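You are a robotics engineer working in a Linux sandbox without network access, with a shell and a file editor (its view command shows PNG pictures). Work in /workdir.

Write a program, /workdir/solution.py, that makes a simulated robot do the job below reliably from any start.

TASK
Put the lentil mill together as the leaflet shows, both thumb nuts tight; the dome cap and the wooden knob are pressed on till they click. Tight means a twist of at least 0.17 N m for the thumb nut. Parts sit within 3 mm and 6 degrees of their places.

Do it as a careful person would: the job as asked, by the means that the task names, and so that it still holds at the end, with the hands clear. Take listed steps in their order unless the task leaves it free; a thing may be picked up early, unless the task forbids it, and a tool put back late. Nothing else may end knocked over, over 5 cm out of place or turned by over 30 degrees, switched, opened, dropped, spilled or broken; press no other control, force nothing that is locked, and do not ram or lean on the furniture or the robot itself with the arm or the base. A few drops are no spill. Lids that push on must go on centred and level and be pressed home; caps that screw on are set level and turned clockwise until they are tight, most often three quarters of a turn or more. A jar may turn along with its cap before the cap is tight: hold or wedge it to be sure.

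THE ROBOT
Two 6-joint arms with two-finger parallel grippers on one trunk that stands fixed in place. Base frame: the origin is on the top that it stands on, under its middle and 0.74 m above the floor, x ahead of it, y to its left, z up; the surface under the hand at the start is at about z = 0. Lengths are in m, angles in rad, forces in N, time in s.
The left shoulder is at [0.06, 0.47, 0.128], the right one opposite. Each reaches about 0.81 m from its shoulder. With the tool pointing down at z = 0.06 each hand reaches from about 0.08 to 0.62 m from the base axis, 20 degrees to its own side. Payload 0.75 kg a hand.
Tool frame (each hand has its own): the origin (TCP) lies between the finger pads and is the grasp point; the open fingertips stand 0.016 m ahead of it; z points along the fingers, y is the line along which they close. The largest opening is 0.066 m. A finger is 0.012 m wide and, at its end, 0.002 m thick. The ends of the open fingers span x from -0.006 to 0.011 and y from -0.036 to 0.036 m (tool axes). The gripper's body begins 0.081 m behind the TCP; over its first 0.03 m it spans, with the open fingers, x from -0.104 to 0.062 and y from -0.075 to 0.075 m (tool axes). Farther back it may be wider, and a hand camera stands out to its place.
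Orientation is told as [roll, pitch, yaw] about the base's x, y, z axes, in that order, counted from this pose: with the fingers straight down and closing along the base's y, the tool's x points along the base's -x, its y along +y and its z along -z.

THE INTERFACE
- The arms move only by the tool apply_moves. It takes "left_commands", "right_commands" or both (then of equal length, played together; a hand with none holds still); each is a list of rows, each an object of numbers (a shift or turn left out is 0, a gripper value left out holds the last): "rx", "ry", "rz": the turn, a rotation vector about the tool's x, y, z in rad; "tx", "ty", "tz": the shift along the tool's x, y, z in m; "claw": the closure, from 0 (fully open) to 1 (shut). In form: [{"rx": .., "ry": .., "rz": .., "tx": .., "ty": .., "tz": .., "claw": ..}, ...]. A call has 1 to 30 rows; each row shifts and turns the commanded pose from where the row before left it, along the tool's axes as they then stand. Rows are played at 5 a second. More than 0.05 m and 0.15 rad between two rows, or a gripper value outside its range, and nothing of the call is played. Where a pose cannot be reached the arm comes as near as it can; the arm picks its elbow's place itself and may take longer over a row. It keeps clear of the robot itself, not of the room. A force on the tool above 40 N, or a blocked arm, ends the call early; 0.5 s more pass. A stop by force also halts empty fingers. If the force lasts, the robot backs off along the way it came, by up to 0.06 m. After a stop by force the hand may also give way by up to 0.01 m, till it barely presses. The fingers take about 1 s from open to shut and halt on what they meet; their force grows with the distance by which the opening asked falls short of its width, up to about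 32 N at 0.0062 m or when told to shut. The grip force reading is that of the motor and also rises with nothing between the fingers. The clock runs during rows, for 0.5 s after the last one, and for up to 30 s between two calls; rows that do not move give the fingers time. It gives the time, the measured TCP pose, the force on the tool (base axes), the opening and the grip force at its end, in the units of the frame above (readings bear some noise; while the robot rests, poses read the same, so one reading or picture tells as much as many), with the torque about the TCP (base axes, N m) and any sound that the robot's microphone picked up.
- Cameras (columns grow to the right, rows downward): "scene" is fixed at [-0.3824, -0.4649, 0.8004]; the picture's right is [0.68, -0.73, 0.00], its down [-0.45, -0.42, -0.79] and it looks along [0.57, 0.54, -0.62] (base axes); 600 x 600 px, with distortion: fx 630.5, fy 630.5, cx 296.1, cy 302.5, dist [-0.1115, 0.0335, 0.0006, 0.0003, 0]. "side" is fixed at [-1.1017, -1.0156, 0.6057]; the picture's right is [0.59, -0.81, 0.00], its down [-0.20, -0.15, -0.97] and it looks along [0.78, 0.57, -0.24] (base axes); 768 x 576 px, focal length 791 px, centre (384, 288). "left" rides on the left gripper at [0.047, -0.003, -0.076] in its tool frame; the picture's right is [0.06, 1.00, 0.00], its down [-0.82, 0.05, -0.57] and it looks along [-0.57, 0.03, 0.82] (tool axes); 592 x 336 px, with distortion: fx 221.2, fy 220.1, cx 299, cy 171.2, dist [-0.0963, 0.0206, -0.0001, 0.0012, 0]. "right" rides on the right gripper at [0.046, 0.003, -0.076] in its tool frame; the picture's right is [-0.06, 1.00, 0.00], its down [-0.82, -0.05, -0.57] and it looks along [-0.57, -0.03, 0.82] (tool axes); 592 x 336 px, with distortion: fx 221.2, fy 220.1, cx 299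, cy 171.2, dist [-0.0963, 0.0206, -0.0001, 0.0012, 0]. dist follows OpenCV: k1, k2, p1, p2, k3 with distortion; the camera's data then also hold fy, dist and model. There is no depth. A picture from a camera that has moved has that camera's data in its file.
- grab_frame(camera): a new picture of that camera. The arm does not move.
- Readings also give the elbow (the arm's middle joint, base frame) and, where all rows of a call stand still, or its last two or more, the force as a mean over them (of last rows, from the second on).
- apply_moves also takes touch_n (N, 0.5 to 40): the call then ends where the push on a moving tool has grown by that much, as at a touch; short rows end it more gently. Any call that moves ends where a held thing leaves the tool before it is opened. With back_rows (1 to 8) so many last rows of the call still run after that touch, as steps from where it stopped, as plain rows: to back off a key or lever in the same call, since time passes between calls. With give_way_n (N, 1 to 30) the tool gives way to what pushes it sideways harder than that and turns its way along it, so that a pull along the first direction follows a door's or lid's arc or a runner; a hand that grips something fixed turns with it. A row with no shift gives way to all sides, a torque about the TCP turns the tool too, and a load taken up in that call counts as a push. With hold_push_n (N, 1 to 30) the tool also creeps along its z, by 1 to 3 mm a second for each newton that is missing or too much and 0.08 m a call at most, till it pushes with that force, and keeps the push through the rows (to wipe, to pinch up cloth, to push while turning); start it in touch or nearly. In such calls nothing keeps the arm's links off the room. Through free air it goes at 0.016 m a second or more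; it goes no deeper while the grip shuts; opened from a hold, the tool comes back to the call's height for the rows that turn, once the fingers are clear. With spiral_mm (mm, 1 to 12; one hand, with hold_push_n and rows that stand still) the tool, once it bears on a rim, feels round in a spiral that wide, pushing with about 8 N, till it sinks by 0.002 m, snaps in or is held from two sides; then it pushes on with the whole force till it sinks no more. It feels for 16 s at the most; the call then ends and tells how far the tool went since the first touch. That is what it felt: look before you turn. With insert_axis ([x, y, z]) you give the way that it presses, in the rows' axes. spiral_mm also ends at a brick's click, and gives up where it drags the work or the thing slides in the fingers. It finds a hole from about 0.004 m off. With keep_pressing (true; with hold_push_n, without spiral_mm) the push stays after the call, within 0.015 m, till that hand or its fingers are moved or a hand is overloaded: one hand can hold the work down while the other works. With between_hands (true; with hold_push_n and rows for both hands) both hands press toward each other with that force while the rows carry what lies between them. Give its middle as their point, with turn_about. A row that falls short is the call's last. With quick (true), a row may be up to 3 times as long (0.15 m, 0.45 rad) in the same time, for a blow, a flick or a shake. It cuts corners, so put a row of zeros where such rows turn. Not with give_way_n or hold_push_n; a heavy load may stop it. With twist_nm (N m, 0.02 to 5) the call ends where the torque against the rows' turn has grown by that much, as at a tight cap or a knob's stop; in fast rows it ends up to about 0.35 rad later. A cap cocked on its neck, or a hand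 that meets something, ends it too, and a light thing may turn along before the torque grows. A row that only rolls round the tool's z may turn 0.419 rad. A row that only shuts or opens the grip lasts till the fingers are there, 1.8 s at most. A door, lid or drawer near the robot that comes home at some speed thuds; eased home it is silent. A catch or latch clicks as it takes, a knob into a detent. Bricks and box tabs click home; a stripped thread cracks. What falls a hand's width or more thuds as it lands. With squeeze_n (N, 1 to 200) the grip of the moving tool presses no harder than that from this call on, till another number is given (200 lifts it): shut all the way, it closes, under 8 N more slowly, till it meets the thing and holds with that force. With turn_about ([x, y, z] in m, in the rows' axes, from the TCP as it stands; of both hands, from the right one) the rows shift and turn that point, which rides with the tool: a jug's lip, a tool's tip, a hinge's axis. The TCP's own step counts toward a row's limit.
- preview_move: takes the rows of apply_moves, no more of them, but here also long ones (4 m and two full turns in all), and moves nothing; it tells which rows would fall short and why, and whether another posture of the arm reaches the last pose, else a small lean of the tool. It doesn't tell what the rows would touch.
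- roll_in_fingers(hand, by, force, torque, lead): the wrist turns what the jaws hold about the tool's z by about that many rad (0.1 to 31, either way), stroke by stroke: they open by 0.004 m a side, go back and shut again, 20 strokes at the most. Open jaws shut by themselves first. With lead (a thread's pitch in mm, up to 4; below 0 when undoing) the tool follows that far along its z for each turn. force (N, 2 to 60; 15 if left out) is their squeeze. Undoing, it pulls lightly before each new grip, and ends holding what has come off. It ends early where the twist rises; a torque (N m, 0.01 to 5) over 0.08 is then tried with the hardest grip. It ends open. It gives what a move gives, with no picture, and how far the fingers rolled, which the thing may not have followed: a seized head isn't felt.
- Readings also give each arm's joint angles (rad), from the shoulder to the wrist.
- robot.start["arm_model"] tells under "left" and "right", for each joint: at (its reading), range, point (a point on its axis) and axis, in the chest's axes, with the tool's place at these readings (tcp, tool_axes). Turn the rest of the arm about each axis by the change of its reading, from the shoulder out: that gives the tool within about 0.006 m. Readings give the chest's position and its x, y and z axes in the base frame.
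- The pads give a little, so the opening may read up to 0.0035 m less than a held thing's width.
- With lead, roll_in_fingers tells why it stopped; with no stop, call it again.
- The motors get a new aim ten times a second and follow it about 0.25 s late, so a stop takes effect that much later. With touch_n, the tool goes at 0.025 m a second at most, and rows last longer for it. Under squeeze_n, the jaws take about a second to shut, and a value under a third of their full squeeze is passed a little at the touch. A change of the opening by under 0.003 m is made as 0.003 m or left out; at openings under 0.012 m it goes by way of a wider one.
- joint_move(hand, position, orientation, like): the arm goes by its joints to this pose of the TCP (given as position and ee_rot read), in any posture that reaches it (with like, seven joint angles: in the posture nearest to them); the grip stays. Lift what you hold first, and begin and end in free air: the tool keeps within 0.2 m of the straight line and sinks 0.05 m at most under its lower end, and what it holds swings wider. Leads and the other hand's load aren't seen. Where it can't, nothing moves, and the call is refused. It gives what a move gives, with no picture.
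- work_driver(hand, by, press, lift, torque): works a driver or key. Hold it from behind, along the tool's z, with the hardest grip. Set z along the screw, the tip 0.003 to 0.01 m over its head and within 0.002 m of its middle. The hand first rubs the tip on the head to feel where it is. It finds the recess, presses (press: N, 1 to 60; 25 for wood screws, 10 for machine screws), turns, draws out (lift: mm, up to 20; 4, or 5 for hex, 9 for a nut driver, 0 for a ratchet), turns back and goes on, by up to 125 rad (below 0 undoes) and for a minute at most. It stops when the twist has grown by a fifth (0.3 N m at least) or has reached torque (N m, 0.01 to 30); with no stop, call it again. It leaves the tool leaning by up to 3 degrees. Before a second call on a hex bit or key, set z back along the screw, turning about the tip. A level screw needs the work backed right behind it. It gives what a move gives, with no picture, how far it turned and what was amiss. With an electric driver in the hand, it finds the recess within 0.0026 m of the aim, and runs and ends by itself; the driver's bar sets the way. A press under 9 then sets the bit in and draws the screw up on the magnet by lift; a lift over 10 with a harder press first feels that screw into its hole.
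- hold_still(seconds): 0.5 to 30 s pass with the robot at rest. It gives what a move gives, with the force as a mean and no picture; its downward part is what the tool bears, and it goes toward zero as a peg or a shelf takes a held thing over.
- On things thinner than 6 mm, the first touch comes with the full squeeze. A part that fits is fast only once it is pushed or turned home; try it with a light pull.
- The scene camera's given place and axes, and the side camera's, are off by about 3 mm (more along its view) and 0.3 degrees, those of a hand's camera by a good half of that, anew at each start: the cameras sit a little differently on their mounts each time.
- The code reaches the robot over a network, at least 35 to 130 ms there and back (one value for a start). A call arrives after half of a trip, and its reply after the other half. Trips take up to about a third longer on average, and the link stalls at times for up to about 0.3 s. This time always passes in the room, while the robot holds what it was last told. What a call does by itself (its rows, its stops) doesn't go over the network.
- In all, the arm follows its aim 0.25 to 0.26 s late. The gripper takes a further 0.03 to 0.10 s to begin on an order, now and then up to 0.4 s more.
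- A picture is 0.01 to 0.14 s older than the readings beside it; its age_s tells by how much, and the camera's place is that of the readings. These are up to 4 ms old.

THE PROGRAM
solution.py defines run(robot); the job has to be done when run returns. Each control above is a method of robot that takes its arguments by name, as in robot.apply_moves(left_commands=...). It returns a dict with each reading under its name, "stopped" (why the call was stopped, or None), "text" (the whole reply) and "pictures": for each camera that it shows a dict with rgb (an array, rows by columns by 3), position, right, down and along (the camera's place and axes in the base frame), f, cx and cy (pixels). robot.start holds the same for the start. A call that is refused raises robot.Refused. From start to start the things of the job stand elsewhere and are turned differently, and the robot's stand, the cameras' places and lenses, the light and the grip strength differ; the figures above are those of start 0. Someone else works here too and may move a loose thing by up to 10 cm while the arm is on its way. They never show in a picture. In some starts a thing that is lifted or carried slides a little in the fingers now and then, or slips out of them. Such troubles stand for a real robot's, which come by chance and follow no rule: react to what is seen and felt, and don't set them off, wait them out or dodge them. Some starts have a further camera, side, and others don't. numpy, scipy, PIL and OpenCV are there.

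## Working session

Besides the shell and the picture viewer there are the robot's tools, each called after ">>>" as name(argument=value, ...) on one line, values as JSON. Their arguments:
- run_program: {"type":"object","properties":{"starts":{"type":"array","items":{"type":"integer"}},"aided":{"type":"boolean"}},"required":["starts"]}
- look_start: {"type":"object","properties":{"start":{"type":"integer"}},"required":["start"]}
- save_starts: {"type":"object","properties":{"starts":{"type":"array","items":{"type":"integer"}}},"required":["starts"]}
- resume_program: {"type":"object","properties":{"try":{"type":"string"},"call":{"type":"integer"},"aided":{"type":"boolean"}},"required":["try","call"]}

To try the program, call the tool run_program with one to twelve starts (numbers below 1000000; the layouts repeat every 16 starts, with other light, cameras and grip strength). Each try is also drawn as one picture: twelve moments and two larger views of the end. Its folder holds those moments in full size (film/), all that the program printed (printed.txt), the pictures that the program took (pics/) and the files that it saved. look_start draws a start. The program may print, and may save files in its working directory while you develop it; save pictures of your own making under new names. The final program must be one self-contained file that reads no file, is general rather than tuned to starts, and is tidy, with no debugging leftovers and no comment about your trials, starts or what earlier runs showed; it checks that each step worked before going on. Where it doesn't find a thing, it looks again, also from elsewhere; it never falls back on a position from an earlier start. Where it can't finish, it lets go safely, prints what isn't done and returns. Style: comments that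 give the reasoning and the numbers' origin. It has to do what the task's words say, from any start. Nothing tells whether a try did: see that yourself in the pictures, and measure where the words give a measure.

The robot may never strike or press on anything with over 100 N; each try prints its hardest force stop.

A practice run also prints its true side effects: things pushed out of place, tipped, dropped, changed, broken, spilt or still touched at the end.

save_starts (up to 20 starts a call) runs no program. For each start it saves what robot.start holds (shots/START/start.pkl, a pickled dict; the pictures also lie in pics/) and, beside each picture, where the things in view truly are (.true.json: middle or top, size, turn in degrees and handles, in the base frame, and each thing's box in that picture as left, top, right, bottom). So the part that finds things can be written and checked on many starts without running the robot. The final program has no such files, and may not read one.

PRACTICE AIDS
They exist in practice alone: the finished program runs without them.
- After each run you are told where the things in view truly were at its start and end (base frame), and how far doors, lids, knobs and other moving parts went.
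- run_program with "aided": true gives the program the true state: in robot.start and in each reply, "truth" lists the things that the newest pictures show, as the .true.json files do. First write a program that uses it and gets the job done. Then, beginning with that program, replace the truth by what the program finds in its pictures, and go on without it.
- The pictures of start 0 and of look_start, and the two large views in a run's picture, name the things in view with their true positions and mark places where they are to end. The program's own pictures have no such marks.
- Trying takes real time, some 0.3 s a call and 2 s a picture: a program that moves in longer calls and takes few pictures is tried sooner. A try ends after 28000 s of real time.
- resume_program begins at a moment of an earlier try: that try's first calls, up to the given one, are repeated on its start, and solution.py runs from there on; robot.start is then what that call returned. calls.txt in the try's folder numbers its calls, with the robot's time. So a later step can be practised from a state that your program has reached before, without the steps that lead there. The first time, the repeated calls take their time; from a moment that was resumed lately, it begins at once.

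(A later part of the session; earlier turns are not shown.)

```bash
cd /workdir && cat src/i_hand.py && cat sl.py && cat ed.py && cat build.sh
```

```text
# ----------------------------------------------------------------------------
# Taking a part, and putting it down
# ----------------------------------------------------------------------------

# A way to carry a part: the hand takes it by hold with the tool at grip (part's frame) and brings it to place.
Plan = namedtuple('Plan', 'strain arm hold grip place')
NO_PLAN = Plan(np.inf, None, None, None, None)


def easiest(*plans):
    return min(plans, key=lambda plan: plan.strain)


def headroom(kind, place, grip):
    """How far above its grip the hand waits: the fingertips 15 mm over the part."""
    return kind.top(place) - apply(place @ grip, FINGER_TIP)[:, 2].min() + 0.015


def headings(kind, up, count=12):
    """Poses all round in which a part rests at the origin with its direction up pointing up."""
    axis = np.cross(up, UP)
    R = turn(unit(axis + (0, 1e-9, 0)) * np.arctan2(np.linalg.norm(axis), up[2]))
    return [frame(yaw=yaw) @ kind.resting(R) for yaw in 2 * half_turn(count)]


def next_ups(kind, up):
    """The directions to turn up next, for a fallen part that has up pointing up.

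    The hand can tip it by little more than a quarter turn; let go there, it falls onto its nearest rest.
    """
    if up[2] > -0.15:
        return [UP]
    if kind is CRANK:
        # On its back, the fingers can't get at its pin; set down askew, it rolls onto its side.
        return [unit((up[0], side, -0.87)) for side in (-0.5, 0.5)]
    # The ring's lugs must come to lie neither between the fingers nor underneath.
    around = np.pi / 4 + 2 * half_turn(4) if kind is RING else 2 * half_turn(12)
    bearings = around if up[2] < -0.99 else [np.arctan2(up[1], up[0])]
    return [np.array([-up[2] * np.cos(t), -up[2] * np.sin(t), np.hypot(*up[:2])]) for t in bearings]


class Planner:
    """Weighs the ways to take one part, with everything else where it is now, and remembers what it has weighed."""

    def __init__(self, bench, part, more=()):
        self.bench, self.part, self.kind = bench, part, part.kind
        self.clutter, self.known = bench.clutter(part, more), {}

    def recall(self, weigh, arm, place, grip):
        key = weigh, arm, grip.hold, np.round(place @ grip.tool + 1e-7, 4).tobytes()
            self.known[key] = weigh(arm, place, grip)

    def on_table(self, arm, place, grip):
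        # Across the drawer the jaws have only 5 mm to spare, which can't be helped.
        points = np.vstack([self.clutter, apply(place, self.kind.cloud)]) if grip.hold.width < 0.05 else self.clutter
        return self.bench.strain(arm, place @ grip.tool, grip.hold.jaws, points, headroom(self.kind, place, grip.tool))

    def on_mill(self, arm, place, grip):
        if self.kind is DRAWER:
            return max(self.bench.strain(arm, place @ frame((x, 0, 0)) @ grip.tool, FULL_OPENING, self.clutter, 0.04)
                       for x in (-0.095, -0.041))
        return self.bench.strain(arm, place @ grip.tool, grip.hold.width + 0.008, self.clutter,
                                 WAYS_IN[self.kind][0] * MM + 0.015)

    def carry(self, arm, start, grips, ends, weigh_end, onward=None, best=NO_PLAN):
        """The easiest plan from start to one of ends, or best; onward gives the strain of what follows an end."""
        for grip in grips:
            if best.strain < grip.strain + 0.2:
                break
            first = grip.strain + self.recall(self.on_table, arm, start, grip)
            for end in ends if first < best.strain else ():
                strain = first + self.recall(weigh_end, arm, end, grip)
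                if strain < best.strain:
                    best = easiest(best, Plan(strain + (onward(end) if onward else 0), arm, grip.hold, grip.tool, end))
        return best

    def to_seat(self, start):
        """The left hand fits every part: the mill stands within its easy reach, but not within the right one's."""
        if not stands(start):
            return NO_PLAN
        seat = self.bench.rig.mill @ self.part.seat
        ends = [seat @ frame(yaw=t) for t in self.kind.turns()]
        if 'grips' not in self.known:
            self.known['grips'] = grips_for(self.kind, self.kind.holds[:1])
        return self.carry(self.bench.left, start, self.known['grips'], ends, self.on_mill)

    def to_table(self, start, ups, spots, onward=None):
        """The easiest plan to bring the part to one of spots, the first ones rather, with one of ups pointing up."""
        ways = [(grips_for(self.kind, self.kind.holds, start[2, :3], up), headings(self.kind, up)) for up in ups]
        if np.allclose(ups[0], start[2, :3]):
            ways.append((endwise_grips(self.kind, ups[0]), ways[0][1]))
        best = NO_PLAN
        for number, spot in enumerate(spots):
            if best.strain < 1 + 0.3 * number:
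                break
            for grips, poses in ways:
                for arm in self.bench.arms:
                    best = self.carry(arm, start, grips, [frame(spot) @ pose for pose in poses], self.on_table, onward, best)
        return best

    def onward(self, place):
        """The strain of the move that would follow from place."""
        alike = place[:3, 3] if stands(place) and not self.kind.fold else place
        key = np.round(alike, 3).tobytes()
            self.known[key] = (self.to_seat(place) if stands(place) else self.to_table(
                place, next_ups(self.kind, place[2, :3]), [place[:3, 3] * (1, 1, 0)])).strain

    def shift(self, shunned=None):
        """The easiest plan to set the part where it can be taken on from; a fallen one is tipped if that can be done."""
        start, spots = self.part.place, self.bench.spots(self.part)
        if shunned:
            spots = [spot for spot in spots if np.linalg.norm(spot - shunned.place[:3, 3]) > 0.1]
        nearest = sorted(spots, key=lambda spot: np.linalg.norm(spot - start[:3, 3]))[:1]
        plan = NO_PLAN if stands(start) else self.to_table(start, next_ups(self.kind, start[2, :3]), spots[:8] + nearest)
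        return plan if plan.strain < 4 else easiest(plan, self.to_table(start, [start[2, :3]], spots, self.onward))


class Handling(Finder):
    """Picking up and setting down, each checked by eye and by the fingers' opening."""

    def lane(self):
        """The table that the drawer and the fingers on its sides pass over."""
        return apply(self.rig.mill, lattice((-0.175, -0.062), (-0.042, 0.042), 0.0, 0.006))

    def spots(self, part):
        """Free places on the table, those nearest to the middle between the arms first."""
        keep_lane = part.kind is not DRAWER and self.part(DRAWER).state != 'fitted'
        clutter = self.clutter(part, [self.lane()] if keep_lane else [])
        tree = cKDTree(clutter[clutter[:, 2] < 0.13, :2])
        places = lattice((0.14, 0.46), (-0.12, 0.42), 0.0, 0.02)
        radius = np.hypot(*apply(part.kind.resting(part.place[:3, :3]), part.kind.cloud).T[:2]).max()
        spare = tree.query(places[:, :2])[0] - radius
        cost = np.linalg.norm(places - (0.22, 0.04, 0), axis=1) - 2 * np.minimum(spare, 0.05)
        spots = []
        for index in np.argsort(cost):
            if spare[index] > 0.012 and all(np.linalg.norm(places[index] - spot) > 0.035 for spot in spots):
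                spots.append(places[index])
        return spots[:25]

    def sight_loose(self, shot, part, reach):
        """Where a part on the table is, within reach px of where it was thought to be; None if it isn't there."""
        kind = part.kind
        turns = half_turn(8) / 2 if kind.fold == 4 else half_turn(12) if kind is RING else (0,)
        guesses = [part.place @ frame(yaw=t) for t in (turns if abs(part.place[2, 2]) > 0.95 else (0,))]
        if kind.fold in (1, 2) or not stands(part.place):
            guesses += [nudge(part.place, np.r_[0, 0, 0, 0, 0, t]) for t in (-0.15, 0.15)]
        sight, same = (self.sight_on_table(shot, kind, some, 0.02, reach) for some in (guesses, guesses[:1]))
        if kind is RING and same and same.score > sight.score - 0.015:
            sight = same   # its lugs count for little in the score, so a new heading has to earn its place
        log_sight('loose', part, sight, shot)  # DEV
        if not sight or sight.score < (0.36 if stands(part.place) else 0.28):
            return None
        return part.alike(upright(sight.place) if stands(part.place) else sight.place)

    def lies_otherwise(self, shot, part):
        """Whether a close shot shows a fallen part at another rest than was thought; if so, that is noted."""
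        thought = Lead(part.kind, part.place)
        leads = [thought, *self.rivals(shot, thought)]
        for lead in leads:
            self.rate(lead, [shot])
        best = max(leads, key=lambda lead: lead.evidence)
        log('   rests', [(int(lead.place[2, 2] * 100), int(lead.score * 100), int(lead.evidence)) for lead in leads])  # DEV
        if best.score < 0.4 or best.evidence < 1.3 * thought.evidence or abs(best.place[2, 2] - part.place[2, 2]) < 0.5:
            return False
        self.put(part, best.place)
        return True

    def sight_lugs(self, shot, pose, others):
        """The ring may have turned about its own axis in the fingers, which only its lugs tell."""
        others, info = others + [(RING_BODY, pose)], belief(shot, 0.0002, (0.002, 0.002, 0.03), pose[:3, :3].T)
        sights = [Sight(shot, RING_LUGS, pose @ frame(yaw=t), info, others=others, reaches=(2, 2))
                  for t in (0, -0.05, 0.05, -0.1, 0.1, -0.15, 0.15, -0.2, 0.2)]
        best = max(sights, key=lambda sight: sight.score)
        log('   turned', sights[0].score, best.score, best.count)  # DEV
        return best.pose if best.score > max(0.4, sights[0].score + 0.15) else pose

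    def sight_held(self, shot, arm, first=False):
        """Corrects the held part's pose in the hand."""
        mount, model, others = self.rig.mount(arm.side), arm.held.kind.model, self.screens(shot, arm.held)
        spread = ((0.0012, 0.0006, 0.001), (0.005, 0.005, 0.1)) if first else ((0.001, 0.0005, 0.0005), (0.005, 0.008, 0.03))
        sight = Sight(shot, model, inverse(mount) @ arm.grip, belief(shot, *spread, mount[:3, :3]), others=others)
        # It may also have slid down in the fingers, or turned between them. Such a looser fit
        # scores up to 0.11 better by chance alone, and 0.3 or more when the part has moved.
        pads = frame((0.002, 0, 0.009))
        guesses = [shot.tool @ frame((0, 0, slide)) @ pads @ frame(R=turn((0, t, 0))) @ inverse(pads) @ arm.grip
                   for slide in (-0.004, 0, 0.004, 0.008) for t in (0, -0.12, 0.12, -0.24, 0.24)]
        slid = seek(shot, model, guesses, belief(shot, (0.003, 0.0005, 0.003), (0.005, 0.1, 0.03), mount[:3, :3]),
                    5, others, 5)
        if slid and slid.score > sight.score + 0.13:
            log('   SLID', sight.score)  # DEV
            sight = slid
        if arm.held.kind is RING:
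            sight.pose = self.sight_lugs(shot, sight.pose, others)
        log_sight('held', arm.held, sight, shot, gap(mount @ sight.pose, arm.grip) * 1e3)  # DEV
        if sight.score > 0.3:
            arm.grip = mount @ sight.pose

    def close_on(self, arm, part, place, hold, grip):
        """From just above a part at place, brings the tool to grip (part's frame) and closes the fingers."""
        try:
            arm.arrive(place @ grip, 0.005 * UP)
            arm.fingers(0.0)
            log('   opening', arm.opening * 1e3, hold.width * 1e3, arm.reply[arm.side + '_finger_force'])  # DEV
            if not hold.fits(arm.opening):
                raise Trouble('the fingers did not close on the %s' % part.kind.name)
        except Trouble:
            if part.state == 'loose':
                part.lose()
                part.misses.append(part.cloud.mean(0))
            arm.fingers(hold.jaws)
            raise
        # The fingers have centred it; it still stands where it did, which tells its height and its lean.
        arm.held, arm.hold, arm.grip, part.state = part, hold, inverse(arm.pose) @ place, 'held'
        arm.grip[:3, 3] -= (0, apply(arm.grip, hold.point)[1], 0)

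    def grasp(self, arm, *how):
        self.close_on(arm, *how)
        self.sight_held(arm.look(), arm, first=True)

    def take(self, part, plan):
        """Picks up a loose part. Returns False, with the part's place corrected, if it lies otherwise than planned."""
        arm, planned, rise = plan.arm, part.place, headroom(part.kind, part.place, plan.grip)
        self.make_way(arm)
        self.travel(arm, lifted(planned @ plan.grip, rise), plan.hold.jaws)
        for reach in (24, 8):
            shot = arm.look()
            if part.tumbled and self.lies_otherwise(shot, part):
                return False
            place = self.sight_loose(shot, part, reach)
            if place is None:
                part.state = 'missing'
                part.misses.append(part.cloud.mean(0))
                raise Trouble('the %s is not where it was' % part.kind.name)
            self.put(part, part.kind.grounded(place, planned))
            over = lifted(place @ plan.grip, rise)
            if (np.hypot(*gap(place, planned)[:2]) > 0.012 or abs(gap(place, planned)[5]) > 0.15
                    or any(arm.rough(tool, 0.01) is None for tool in (over, place @ plan.grip))):
                return False
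            if np.hypot(*gap(over, arm.pose)[:2]) < 0.004 and abs(gap(over, arm.pose)[5]) < 0.05:
                break
            arm.glide(over, rest=2)
        self.grasp(arm, part, place, plan.hold, plan.grip)
        arm.glide(lifted(arm.pose, 0.03), rest=0)
        return True

    def let_go(self, arm, state, play=0.008):
        """Opens the fingers a little and draws the hand straight up."""
        part = arm.held
        part.place = arm.pose @ arm.grip
        arm.relax()
        arm.fingers(min(FULL_OPENING, arm.hold.width + play))
        arm.held, part.state = None, state
        self.rise_clear(arm)

    def set_down(self, arm, place):
        """Stands the held part on the table."""
        part = arm.held
        self.travel(arm, lifted(place, 0.025) @ inverse(arm.grip))
        self.sight_held(arm.look(), arm)
        tool = lifted(place, -0.002) @ inverse(arm.grip)
        if arm.rough(tool, 0.0) is None:   # it has turned in the fingers, and there is no reach left to make up for that
            tool = lifted(arm.pose, -part.kind.foot(arm.pose @ arm.grip) - 0.002)
            part.tumbled = True
        arm.glide(tool, speed=0.03)
        log('   set down', gap(place, arm.pose @ arm.grip) * 1e3)  # DEV
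        self.let_go(arm, 'loose', play=0.012)
        part.place = part.kind.grounded(part.place, place)
        if part.tumbled:
            part.lose()   # it may have rolled, or fallen over again

    def put_aside(self, arm):
        """Sets the held part down wherever there is room, the same way up as it was taken."""
        part, grip = arm.held, Grip(0, arm.hold, inverse(arm.grip))
        planner, poses = Planner(self, part), headings(part.kind, UP if stands(part.place) else part.place[2, :3])
        places = [frame(spot) @ pose for spot in self.spots(part) for pose in poses]
        self.set_down(arm, min(places, key=lambda place: planner.on_table(arm, place, grip)))
from lib2 import *
import time,re
def coarse(shot,model,pose,others=()):
    mount=inverse(shot.tool)@shot.pose;grip=mount@pose;pads=frame((0.002,0,0.009))
    guesses=[shot.tool@frame((0,0,sl))@pads@frame(R=turn((0,t,0)))@inverse(pads)@grip for sl in(-0.004,0,0.004,0.008) for t in(0,-.12,.12,-.24,.24)]
    return seek(shot,model,guesses,belief(shot,(0.003,0.0005,0.003),(0.005,0.1,0.03),mount[:3,:3]),5,others,5)
def dense(shot,model,pose,others=(),T=0.5,n=5):
    mount=inverse(shot.tool)@shot.pose;grip=mount@pose;pads=frame((0.002,0,0.009));found=[]
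    shifts=lattice((-0.007,0.007),0,(-0.007,0.012),0.001)@mount[:3,:3]
    for t in np.arange(-T,T+0.001,0.03):
        p=inverse(mount)@pads@frame(R=turn((0,t,0)))@inverse(pads)@grip
        o=Outline(shot,model,p,others)
        if len(o.points)<12: continue
        px=shot.project(apply(p,o.points)+shifts[:,None]).astype(np.float32)
        f=cv2.remap(shot.directions(),px,None,cv2.INTER_LINEAR);nx,ny=o.normals.T
        sc=(f[...,0]*(nx*nx-ny*ny)+f[...,1]*2*nx*ny).mean(1)
        found.append((sc.max(),frame(shifts[sc.argmax()])@p))
    info=belief(shot,(0.003,0.0005,0.003),(0.005,0.1,0.03),mount[:3,:3])
    return max((Sight(shot,model,p,info,others=others) for _,p in sorted(found,key=lambda f:-f[0])[:n]),key=lambda s:s.score)
def tilt(s): return np.degrees(np.arccos(s.place[2,2].clip(-1,1)))
if __name__=='__main__':
  for run in sys.argv[1:]:
    for r in sorted(glob.glob('runs/'+run)):
        SG=[x for x in loadall(r+'/sights.pkl') if x[1] in('held','loose') and x[3] is not None];want={}
        for a,b in zip(SG,SG[1:]):
            if a[1]==b[1]=='held' and a[2]==b[2]: want[b[0]]=(a,b)
        for d in loadall(r+'/shots.pkl'):
            if d['number'] in want:
                a,b=want[d['number']];s=mkshot(d);m=MODELS[a[2]];mount=inverse(s.tool)@s.pose
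                if np.hypot(*(s.tool[:2,3]-(0.345,s.tool[1,3]*0+0.1)))<0.09 and s.tool[2,3]<0.1: continue
                plain=Sight(s,m,a[3],belief(s,(0.001,0.0005,0.0005),(0.005,0.008,0.03),mount[:3,:3]));c=coarse(s,m,a[3]);t0=time.time();e=dense(s,m,a[3]);t0=time.time()-t0
                T=[t for t in s.truth or [] if t['name']==a[2]];T=T and min(T,key=lambda t:np.linalg.norm(np.array(t['centre'])-s.tool[:3,3]))['tilt']
                print(r[5:8]+r[-2:],d['number'],a[2].replace(' ','_'),'%.2f %.2f %.2f %.2f'%(a[4],plain.score,c.score,e.score),'%.1f %.1f %.1f'%(tilt(plain),tilt(c),tilt(e)),T if T!=[] else -1,'%.2f'%t0,flush=True)
def sub(f,a,b,n=1):
    f='/workdir/'+(f if '/' in f or f.startswith('dev') else 'src/'+f);s=open(f).read();assert s.count(a)==n,(f,a,s.count(a));open(f,'w').write(s.replace(a,b))
def between(f,a,b,new):
    "replace from a up to (not including) b; b=None: to the end"
    f='/workdir/'+(f if '/' in f or f.startswith('dev') else 'src/'+f);s=open(f).read();assert s.count(a)==1,(f,a,s.count(a));i=s.index(a);j=len(s) if b is None else s.index(b,i+1)
    open(f,'w').write(s[:i]+new+s[j:])
#!/bin/sh
cat src/[a-y]_*.py devlog.py $1 > solution.py
```

```bash
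cd /workdir && cat src/f_arm.py src/k_steps.py
```

```text
# ----------------------------------------------------------------------------
# Moving an arm
# ----------------------------------------------------------------------------

class Trouble(Exception):
    """A step did not go as it should."""


class NotFound(Trouble):
    """A whole search was in vain."""


# A moving joint trails its aim by BAND (rad) for its friction, and by DROOP per N m of the arm's weight.
BAND = np.array([5.0, 11.0, 8.0, 2.5, 2.5, 5.0]) * 1e-3
DROOP = np.array([0.0, 2.8, 2.7, 10.0, 10.0, 0.0]) * 1e-3


class Arm:
    """One arm. Goals are true poses; aim is the commanded pose, in the terms of the readings."""

    def __init__(self, robot, side, rig):
        self.robot, self.side, self.rig, self.chain = robot, side, rig, rig.chains[side]
        self.heard = ''   # the sounds since it was last cleared
        self.note(robot.start)
        self.held = self.hold = self.grip = None   # the part in the fingers, how it is held, its pose in the tool's frame
        self.trim = self.droop(self.q)   # what the aim needs beyond the friction, learnt on the spot
        self.lose_aim()
        # Out of the other arm's way and the cameras', the hand high in front of its own shoulder.
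        self.home = self.need(frame((0.36, 0.96 * self.chain.shoulder[1], 0.27), hand_axes()))
        self.blank = Shot(robot.start['pictures'][side])   # tells what the camera would show from elsewhere
        self.blank.mask_fingers(inverse(rig.mounts[side]), FULL_OPENING)

    def note(self, reply):
        self.reply = reply
        joints = read_joints(reply, self.side)
        # The pose is read with more digits than the joints are.
        q = self.chain.solve(read_pose(reply, self.side), joints)
        self.q = q if q is not None and np.abs(q - joints).max() < 0.02 else joints
        self.opening = reply[self.side + '_opening']
        self.force = np.array(reply[self.side + '_wrist_force'], float)
        self.twist = reply[self.side + '_torque'][2]
        self.listen(reply)

    def listen(self, reply):
        self.heard += reply.get('text', '').partition('heard:')[2].partition('\n')[0]

    @property
    def pose(self):
        return self.rig.tool(self.side, self.q)

    def droop(self, q):
        return -DROOP * self.rig.sag_rows(self.side, q).sum(1)

    def rough(self, goal, margin=0.04):
        """Readings for a true pose, good to a millimetre or two, or None within margin (rad) of out of reach."""
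        wrist = 1 if goal[2, 2] < -0.3 else -1   # a level hand has its wrist bent upward
        q = self.chain.outline(goal, wrist)
        if q is None:
            return None
        q -= self.rig.errors(self.side)[:6]
        low, high = self.chain.range.T
        # The arm is straight at an elbow reading of 0.2; near that it is too weak outward.
        # It would meet the robot's body turned inward by over 1.345, or with the elbow folded to 2.6.
        good = q[0] < 1.335 - margin and 0.3 + 3 * margin < q[2] < 2.56 - margin and abs(q[3]) < 1.7 and wrist * q[4] > 0.15
        return q if good and (q > low + 0.01 + margin).all() and (q < high - 0.01 - margin).all() else None

    def readings(self, goal, near):
        """The exact readings for a true pose, from those of a pose near it."""
        offsets = self.rig.offsets(self.side, near)
        q = self.chain.solve(goal, near + offsets)
        if q is None:
            raise Trouble('a pose is out of reach')
        return q - offsets

    def need(self, goal):
        """The exact readings for a true pose that the arm may take."""
        q = self.rough(goal, 0.0)
        if q is None:
            raise Trouble('a pose is out of reach')
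        return self.readings(goal, q)

    def play(self, path, width=None, **options):
        """Sends the aim through path (joint readings), one row each."""
        for first in range(0, len(path), 30):
            rows, aim = [], self.aim
            for q in path[first:first + 30]:
                step = gap(inverse(aim) @ self.chain.forward(q), np.eye(4))
                if abs(step[5]) > 0.15:
                    step[:5] = 0   # only a pure roll may be that long
                row = dict(zip(('tx', 'ty', 'tz', 'rx', 'ry', 'rz'), map(float, step)))
                if width is not None:
                    row['claw'] = float(np.clip(1 - width / FULL_OPENING, 0, 1))
                rows.append(row)
                aim = aim @ nudge(np.eye(4), step)
            self.note(self.robot.apply_moves(**{self.side + '_commands': rows}, **options))
            self.aim, self.aim_q = aim, q
            log_move(self, path[first:first + 30], width)  # DEV
            if self.reply['stopped'] or 'out of reach' in self.reply['text']:
                self.lose_aim()
                if 'twist_nm' in options and any(why in self.reply['text'] for why in ('torque grew', 'left the tool')):
                    return   # a nut has come to its seat, or the fingers slip round it
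                raise Trouble(self.reply['stopped'] or 'a move fell short')

    def lose_aim(self):
        """After a call that ended early: the aim is then the measured pose."""
        self.aim_q, self.aim = self.q, self.chain.forward(self.q)

    def anchor(self, goal=None):
        """Rows only shift the aim, and their sum drifts; a joint move, in free air, sets it outright."""
        q = self.q if goal is None else goal
        q = q + self.droop(q)
        aim = self.chain.forward(q)
        angles = Rotation.from_matrix(aim[:3, :3] @ HAND_DOWN).as_euler('xyz')
        self.note(self.robot.joint_move(hand=self.side, position=aim[:3, 3].tolist(), orientation=angles.tolist(),
                                        like=np.insert(q, 2, 0.0).tolist()))
        self.aim, self.aim_q, self.trim = aim, q, self.droop(q)

    def pace(self, path, speed):
        """Rows along a path of joint readings: at most speed (m/s), eased at both ends."""
        path = np.array(path)
        poses = [self.chain.forward(q) for q in path]
        steps = np.array([gap(b, a) for a, b in zip(poses, poses[1:])])
        # In rows: 5 a second, each turning 0.12 rad at most (the limit is 0.15).
        length = np.r_[0, np.cumsum(np.maximum(np.linalg.norm(steps[:, :3], axis=1) / (speed / 5),
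                                               np.linalg.norm(steps[:, 3:], axis=1) / 0.12) + 1e-9)]
        whole = max(1, int(np.ceil(length[-1])))
        shares = np.cumsum([0.5] + [1.0] * (whole - 1) + [0.35, 0.15] if whole > 1 else [0.7, 0.3])
        return np.array([np.interp(shares / shares[-1] * length[-1], length, column) for column in path.T]).T

    def swing(self, stops, speed=0.2, width=None):
        """Goes through the readings in stops, in straight lines of the joints."""
        corners = [self.aim_q] + [q + self.droop(q) for q in stops]
        path = np.vstack([corners[0]] + [np.linspace(a, b, 12)[1:] for a, b in zip(corners, corners[1:])])
        self.trim = self.droop(stops[-1])
        self.play(list(self.pace(path, speed)) + [path[-1]] * 2, width)

    def line(self, start, goal):
        """The readings along a straight line between two true poses; start is near where the tool is."""
        step = gap(goal, start)
        count = 2 + int(np.linalg.norm(step[:3]) / 0.01 + np.linalg.norm(step[3:]) / 0.1)
        path = [self.q]
        for share in np.linspace(0, 1, count)[:-1]:
            path.append(self.readings(nudge(start, share * step), path[-1]))
        path = np.array(path[1:] + [self.need(goal)])
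        if np.abs(np.diff(path, axis=0)).max() > 1:
            raise Trouble('a line leads across the end of the wrist\'s range')
        return path

    def glide(self, goal, speed=0.05, start=None, width=None, rest=1):
        """Goes straight to goal. Each joint's aim leads by its friction, so that all set off together."""
        path = self.line(self.pose if start is None else start, goal)
        rows = self.pace(path, speed)
        heading = np.diff(np.vstack([path[0], rows]), axis=0) / np.linalg.norm(
            np.diff(np.vstack([path[0], rows]), axis=0), axis=1, keepdims=True).clip(1e-9)
        # A joint that has next to no way to go gets no lead, and stays where it sticks.
        lead = BAND * np.clip(heading * np.linalg.norm(path[-1] - path[0]) / 0.002, -1, 1)
        rows = list(rows + lead + self.trim)
        if np.linalg.norm(gap(self.chain.forward(rows[0]), self.aim)[3:]) > 0.14:
            rows = list(self.pace([self.aim_q, rows[0]], speed)) + rows[1:]   # too long a turn for one row
        self.play(rows + rows[-1:] * rest, width)

    def arrive(self, goal, back, tolerance=1.6 * MM):
        """Glides to goal; if it ends too far off, it backs away by back and comes in again with a better aim."""
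        self.glide(goal)
        for _ in range(3):
            miss = self.miss(goal, (0, 0, 0.01))
            log('   arrive', miss * 1e3, gap(goal, self.pose)[3:] * 1e3)  # DEV
            if np.abs(miss).max() < tolerance:
                break
            if np.abs(miss).max() > 0.008:   # friction alone leaves 4 mm at most
                self.glide(nudge(self.pose, np.r_[2 * back, 0, 0, 0]))
                raise Trouble('something is in the fingers\' way')
            self.trim += 0.7 * (self.need(goal) - self.q).clip(-0.012, 0.012)
            self.glide(nudge(goal, np.r_[back, 0, 0, 0]), rest=0)
            self.glide(goal)

    def miss(self, goal, point):
        """Where point (tool's frame) should be, less where it is."""
        return apply(goal, point) - apply(self.pose, point)

    def settle(self, goal, point, tolerance, tries=8):
        """Brings point (tool's frame) sideways within tolerance of where goal has it.

        Sticking joints cannot make tiny steps, but they repeat a longer one well. So the arm backs off
        upward and comes in again the same way, with its last miss added to the aim.
        """
        q = self.need(goal)
        rising = np.sign(self.chain.jacobian(q)[1][2])
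        away = np.where([0, 1, 1, 0, 0, 0], rising, 1.0)
        for attempt in range(tries):
            far, near = q + self.trim + away * (BAND + 0.008), q + self.trim - away * BAND
            first = list(self.pace([self.aim_q, far], 0.08))
            self.play(first + [far + (near - far) * s for s in (0.5, 0.7, 0.85, 1.0, 1.0)] + [near + away * BAND / 2])
            miss = self.miss(goal, point)
            log('   settle', attempt, miss * 1e3)  # DEV
            self.trim += (q - self.q).clip(-0.015, 0.015) / (1.2 + 0.6 * attempt)
            if np.hypot(*miss[:2]) < tolerance and abs(miss[2]) < 2 * MM:
                return True
        return False

    def dip(self, depth, speed=0.015):
        """Lowers (or raises) the tool by the shoulder alone: level with the shoulder, that is straight down,
        and the other joints stay stuck just where they were set."""
        rate = self.chain.jacobian(self.q)[1][2, 1]
        start, end = self.aim_q.copy(), self.aim_q.copy()
        start[1] = self.q[1] + self.trim[1] - np.sign(rate * depth) * BAND[1]
        end[1] = start[1] - depth / rate
        self.play(list(np.linspace(start, end, 2 + int(abs(depth) / speed * 5))[1:]) + [end])

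    def poise(self, goal, point, drop, tolerance):
        """Sets the tool where a dip by drop will bring it to goal."""
        q = self.need(goal)
        q[1] += drop / self.chain.jacobian(q)[1][2, 1]
        hover = self.rig.tool(self.side, q)
        miss = self.miss(hover, point)
        if np.hypot(*miss[:2]) > tolerance or abs(miss[2]) > 0.0025 or np.abs(gap(hover, self.pose)[3:]).max() > 0.015:
            self.settle(hover, point, tolerance, 4)

    def feel(self, push, spiral):
        """Lets the robot rub the held part round on a rim (spiral, in mm) and push it in where it sinks."""
        self.note(self.robot.apply_moves(**{self.side + '_commands': [{}] * 5}, hold_push_n=push, spiral_mm=spiral,
                                         insert_axis=(-self.aim[2, :3]).tolist()))
        log('   felt', brief(self).split('left tool went')[-1])  # DEV
        self.lose_aim()

    def roll(self, wrist, step=0.4, **options):
        """Turns the last joint alone, to the reading wrist."""
        end = np.r_[self.aim_q[:5], wrist]
        self.play(list(np.linspace(self.aim_q, end, 2 + int(abs(wrist - self.aim_q[5]) / step))[1:]) + [end], **options)

    def relax(self):
        """Takes any push off, so that the hand stays where it is when the fingers open."""
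        self.play([self.q + self.trim])

    def fingers(self, width, squeeze=200):
        self.play([self.aim_q] * 3, width, squeeze_n=squeeze)

    def look(self):
        reply = self.robot.grab_frame(camera=self.side)
        self.listen(reply)
        shot = Shot(reply['pictures'][self.side])
        shot.truth = note_truth(reply)  # DEV
        q = self.chain.solve(shot.pose @ inverse(self.rig.mounts[self.side]), self.q)
        self.q = self.q if q is None else q
        shot.side, shot.q, shot.opening = self.side, self.q, self.opening
        self.rig.place(shot)
        return shot


# ----------------------------------------------------------------------------
# The job, step by step, and what to do after a mishap
# ----------------------------------------------------------------------------

ROUNDS = 24   # moves and mishaps allowed for one step


class Job(Fitting):

    first_shots = ()   # those of the calibration, which also serve the first search

    def shift(self, part, plan):
        log('  shift', part.kind.name, plan.arm.side, plan.hold.point * 1e3, plan.hold.width, plan.hold.jaws, plan.strain, plan.place[:2, 3] * 1e3)  # DEV
        if self.take(part, plan):
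            self.set_down(plan.arm, plan.place)

    def in_lane(self, part):
        if part.kind is DRAWER or self.part(DRAWER).state == 'fitted':
            return False
        return cKDTree(self.lane()[:, :2]).query(part.cloud[:, :2])[0].min() < 0.006

    def hemmed_in(self, part):
        """Whether the parts still to be fitted before it would leave no good way to take a loose part."""
        coming = [apply(self.rig.mill @ other.seat, other.kind.cloud) for other in self.parts[:self.parts.index(part)]]
        grips = [grip for grip in grips_for(part.kind, part.kind.holds[:1], *[part.place[2, :3]] * 2) if grip.strain < 0.7]

        def within_reach(planner):
            return any(planner.on_table(arm, part.place, grip) < 1.5 for grip in grips for arm in self.arms)

        return not within_reach(Planner(self, part, coming)) and within_reach(Planner(self, part))

    def free(self, part):
        """Shifts a neighbour of a part that the fingers can't get at."""
        gaps = {other: cKDTree(part.cloud[:, :2]).query(other.cloud[:, :2])[0].min()
                for other in self.those('loose') if other is not part}
        for other in sorted(gaps, key=gaps.get):
            plan = Planner(self, other).shift(part) if gaps[other] < 0.04 else NO_PLAN
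            if plan is not NO_PLAN:
                return self.shift(other, plan)
        part.lose()   # it may not lie as it seemed to
        raise Trouble('no grip suits the %s' % part.kind.name)

    def fetch(self, part):
        """One move toward having a loose part in the left hand: it may first be shifted, and so may others."""
        for other in self.those('loose'):
            if other is not part and (self.in_lane(other) or self.hemmed_in(other)):
                plan = Planner(self, other).shift()
                if plan is not NO_PLAN:
                    return self.shift(other, plan)
                if self.in_lane(other):
                    return self.free(other)
        planner = Planner(self, part)
        plan = planner.to_seat(part.place)
        # The spindle is safest in its block: on the table it has only its journal to stand on.
        reluctance = 4.0 if part.kind is SPINDLE else 0.5
        if plan.strain > reluctance + 0.7:
            detour = planner.shift()
            if detour.strain + reluctance < plan.strain:
                return self.shift(part, detour)
        if plan is NO_PLAN:
            return self.free(part)
        log('  plan', part.kind.name, plan.strain, [np.degrees(Rotation.from_matrix((p @ plan.grip)[:3, :3] @ HAND_DOWN).as_euler('xyz'))[1:] for p in (part.place, plan.place)])  # DEV
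        if self.take(part, plan):
            part.seat, part.on_stud = inverse(self.rig.mill) @ plan.place, False
            self.left.heard = self.right.heard = ''

    def seat_part(self, place):
        """Takes the held part from its first close fit to its place."""
        way = {NUT: self.screw_on, CAP: self.press_on, KNOB: self.set_knob}.get(self.left.held.kind, self.slide_down)
        way(self.left, place)

    def sight_perched(self, shot, part):
        """Fits a part that is on its spindle or stud, at whatever height and heading it rests there."""
        kind, place = part.kind, self.rig.mill @ part.seat
        levels = np.array((0, 3, 6) + WAYS_IN[kind][1]) * MM
        turns = wrap(np.arange(0, 2 * np.pi / kind.fold, 0.1), 2 * np.pi / kind.fold) if kind.fold else (0,)
        # Below its last close fit it can only be headed the right way, unless the spindle has turned with it.
        guesses = [lifted(place, level) @ frame(yaw=t) for level in levels
                   for t in (turns if level >= levels[-1] or kind in (CONE, CRANK) else (0,))]
        return seek(shot, kind.model, guesses, belief(shot, (0.0008, 0.0008, 0.003), (0.02, 0.02, 0.1)), 2,
                    self.screens(shot, part), 6)

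    def take_up_again(self, part):
        """Looks at a part that was left on the mill, and goes on with it if it is not home."""
        arm, kind, place = self.left, part.kind, self.rig.mill @ part.seat
        planner = Planner(self, part)
        strain, hold, grip = min((Grip(grip.strain + planner.on_mill(arm, place, grip), grip.hold, grip.tool)
                                  for grip in grips_for(kind, [kind.hold.snug])), key=lambda grip: grip.strain)
        if strain == np.inf:
            raise Trouble('no grip suits the %s where it is' % kind.name)
        self.make_way(arm)
        self.travel(arm, lifted(place @ grip, WAYS_IN[kind][0] * MM + 0.015), hold.jaws)
        shot = arm.look()
        sight = self.sight_perched(shot, part)
        log_sight('loose', part, sight, shot, sight and gap(sight.place, place) * 1e3)  # DEV
        if not sight or sight.score < 0.42:
            part.lose()
            raise Trouble('the %s is not on the mill' % kind.name)
        part.place = place
        part.place = part.alike(sight.place)
        off = gap(part.place, place)
        if kind not in (NUT, CAP) and off[2] < HOME_GAP and np.hypot(*off[3:5]) < JAMMED:
            part.state, part.place = 'fitted', place @ frame(yaw=off[5] * (kind is CRANK))
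            return
        arm.glide(lifted(upright(part.place) @ grip, 0.02))
        self.grasp(arm, part, upright(part.place), hold, grip)
        if np.hypot(*gap(arm.pose @ arm.grip, place)[3:5]) > JAMMED and not part.on_stud:
            raise Trouble('the %s is askew' % kind.name)
        if not part.on_stud:
            arm.dip(0.004)
        self.seat_part(place)

    def still_fit(self, arm):
        """Whether the hand could bring the part to its seat as it holds it now."""
        part, grip = arm.held, Grip(0, arm.hold, inverse(arm.grip))
        return (arm is self.left and stands(part.place) and -grip.tool[2, 2] > 0.9
                and Planner(self, part).on_mill(arm, self.rig.mill @ part.seat, grip) < 3)

    def take_stock(self, keep=None):
        """After a mishap: notes what has left the fingers, and gets the hands into free air, holding at most keep."""
        for arm in self.arms:
            part = arm.held
            if part:
                arm.relax()
                arm.fingers(0.0)
                place = self.rig.mill @ part.seat
                if arm.opening > 0.001:
                    self.sight_held(arm.look(), arm)
                else:
                    arm.held, part.place = None, arm.pose @ arm.grip
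                    part.lose()
                    log('   DROPPED', part.kind.name, part.place[:3, 3] * 1e3)  # DEV
                    if np.hypot(*gap(part.place, place)[:2]) < (0.08 if part.kind is DRAWER else 0.01):
                        part.place = part.place if part.kind is DRAWER else place
                        part.state, self.crank_seen = 'perched', False
            self.rise_clear(arm)
            if arm.held and not (arm.held is keep and self.still_fit(arm)):
                self.put_aside(arm)   # on the table it stands level again, and can be taken afresh

    def advance(self, part):
        """Does the next thing that the step with this part calls for."""
        if part.state == 'held' and part.kind is DRAWER:
            self.slide_in(self.left)
        elif part.state == 'held':
            self.seat_part(self.lower(self.left))
        elif self.those('missing'):
            shots, self.first_shots = self.first_shots, ()
            self.search(shots)
        elif part.kind is KNOB and not self.crank_seen:
            self.survey_crank()
        elif part.kind is KNOB and abs(self.swing()) > CRANK_PLAY:
            self.turn_crank()
        elif part.state == 'loose':
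            self.fetch(part)
        else:
            {DRAWER: self.push_drawer, KNOB: self.pinch_knob}.get(part.kind, self.take_up_again)(part)

    def prepare(self):
        for arm in self.arms:
            arm.anchor(arm.home)
        self.find_furniture()
        self.first_shots = self.calibrate(self.right) + self.calibrate(self.left)
        for shot in self.first_shots:
            self.rig.place(shot)
        self.refine_leaflet(self.first_shots)
        log_rig(self)  # DEV

    def assemble(self):
        rounds, troubled = dict.fromkeys(self.parts, 0), False
        while len(self.those('fitted')) < len(self.parts):
            part = next(part for part in self.parts if part.state != 'fitted')
            rounds[part] += 1
            if rounds[part] > ROUNDS:
                raise Trouble('too many mishaps with the %s' % part.kind.name)
            log_round(self, part, rounds[part], troubled)  # DEV
            try:
                if troubled:
                    # On the table the spindle has only its journal to stand on: mostly it stays in the hand.
                    self.take_stock(part if part.kind is SPINDLE and rounds[part] % 6 else None)
                troubled = False
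                self.advance(part)
            except (Trouble, self.robot.Refused) as trouble:
                log('TROUBLE', str(trouble)[:200], [f'{f.name}:{f.lineno}' for f in traceback.extract_tb(trouble.__traceback__)][1:])  # DEV
                print('Mishap with the %s: %s' % (part.kind.name, str(trouble).partition(';')[0]))
                rounds[part] += ROUNDS // 3 * isinstance(trouble, NotFound)
                troubled = True
            if 'pop' in self.left.heard + self.right.heard and self.part(CAP).state == 'fitted':
                # The cap has been prised off its catch.
                self.part(CAP).state, self.left.heard, self.right.heard = 'perched', '', ''

    def withdraw(self):
        """Leaves the hands empty and clear of everything, as far as that can be done safely."""
        for action in (self.take_stock, lambda: self.make_way(self.left), lambda: self.make_way(self.right)):
            try:
                action()
            except (Trouble, self.robot.Refused) as trouble:
                print('On withdrawing: %s' % trouble)


def run(robot):
    robot = Counted(robot)  # DEV
    job = Job(robot)
    try:
        job.prepare()
        job.assemble()
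    except (Trouble, robot.Refused) as trouble:
        print('Giving up: %s' % trouble)
    finally:
        job.withdraw()
    undone = [part.kind.name for part in job.parts if part.state != 'fitted']
    print('Not fitted: ' + ', '.join(undone) if undone else 'The mill is put together.')
```

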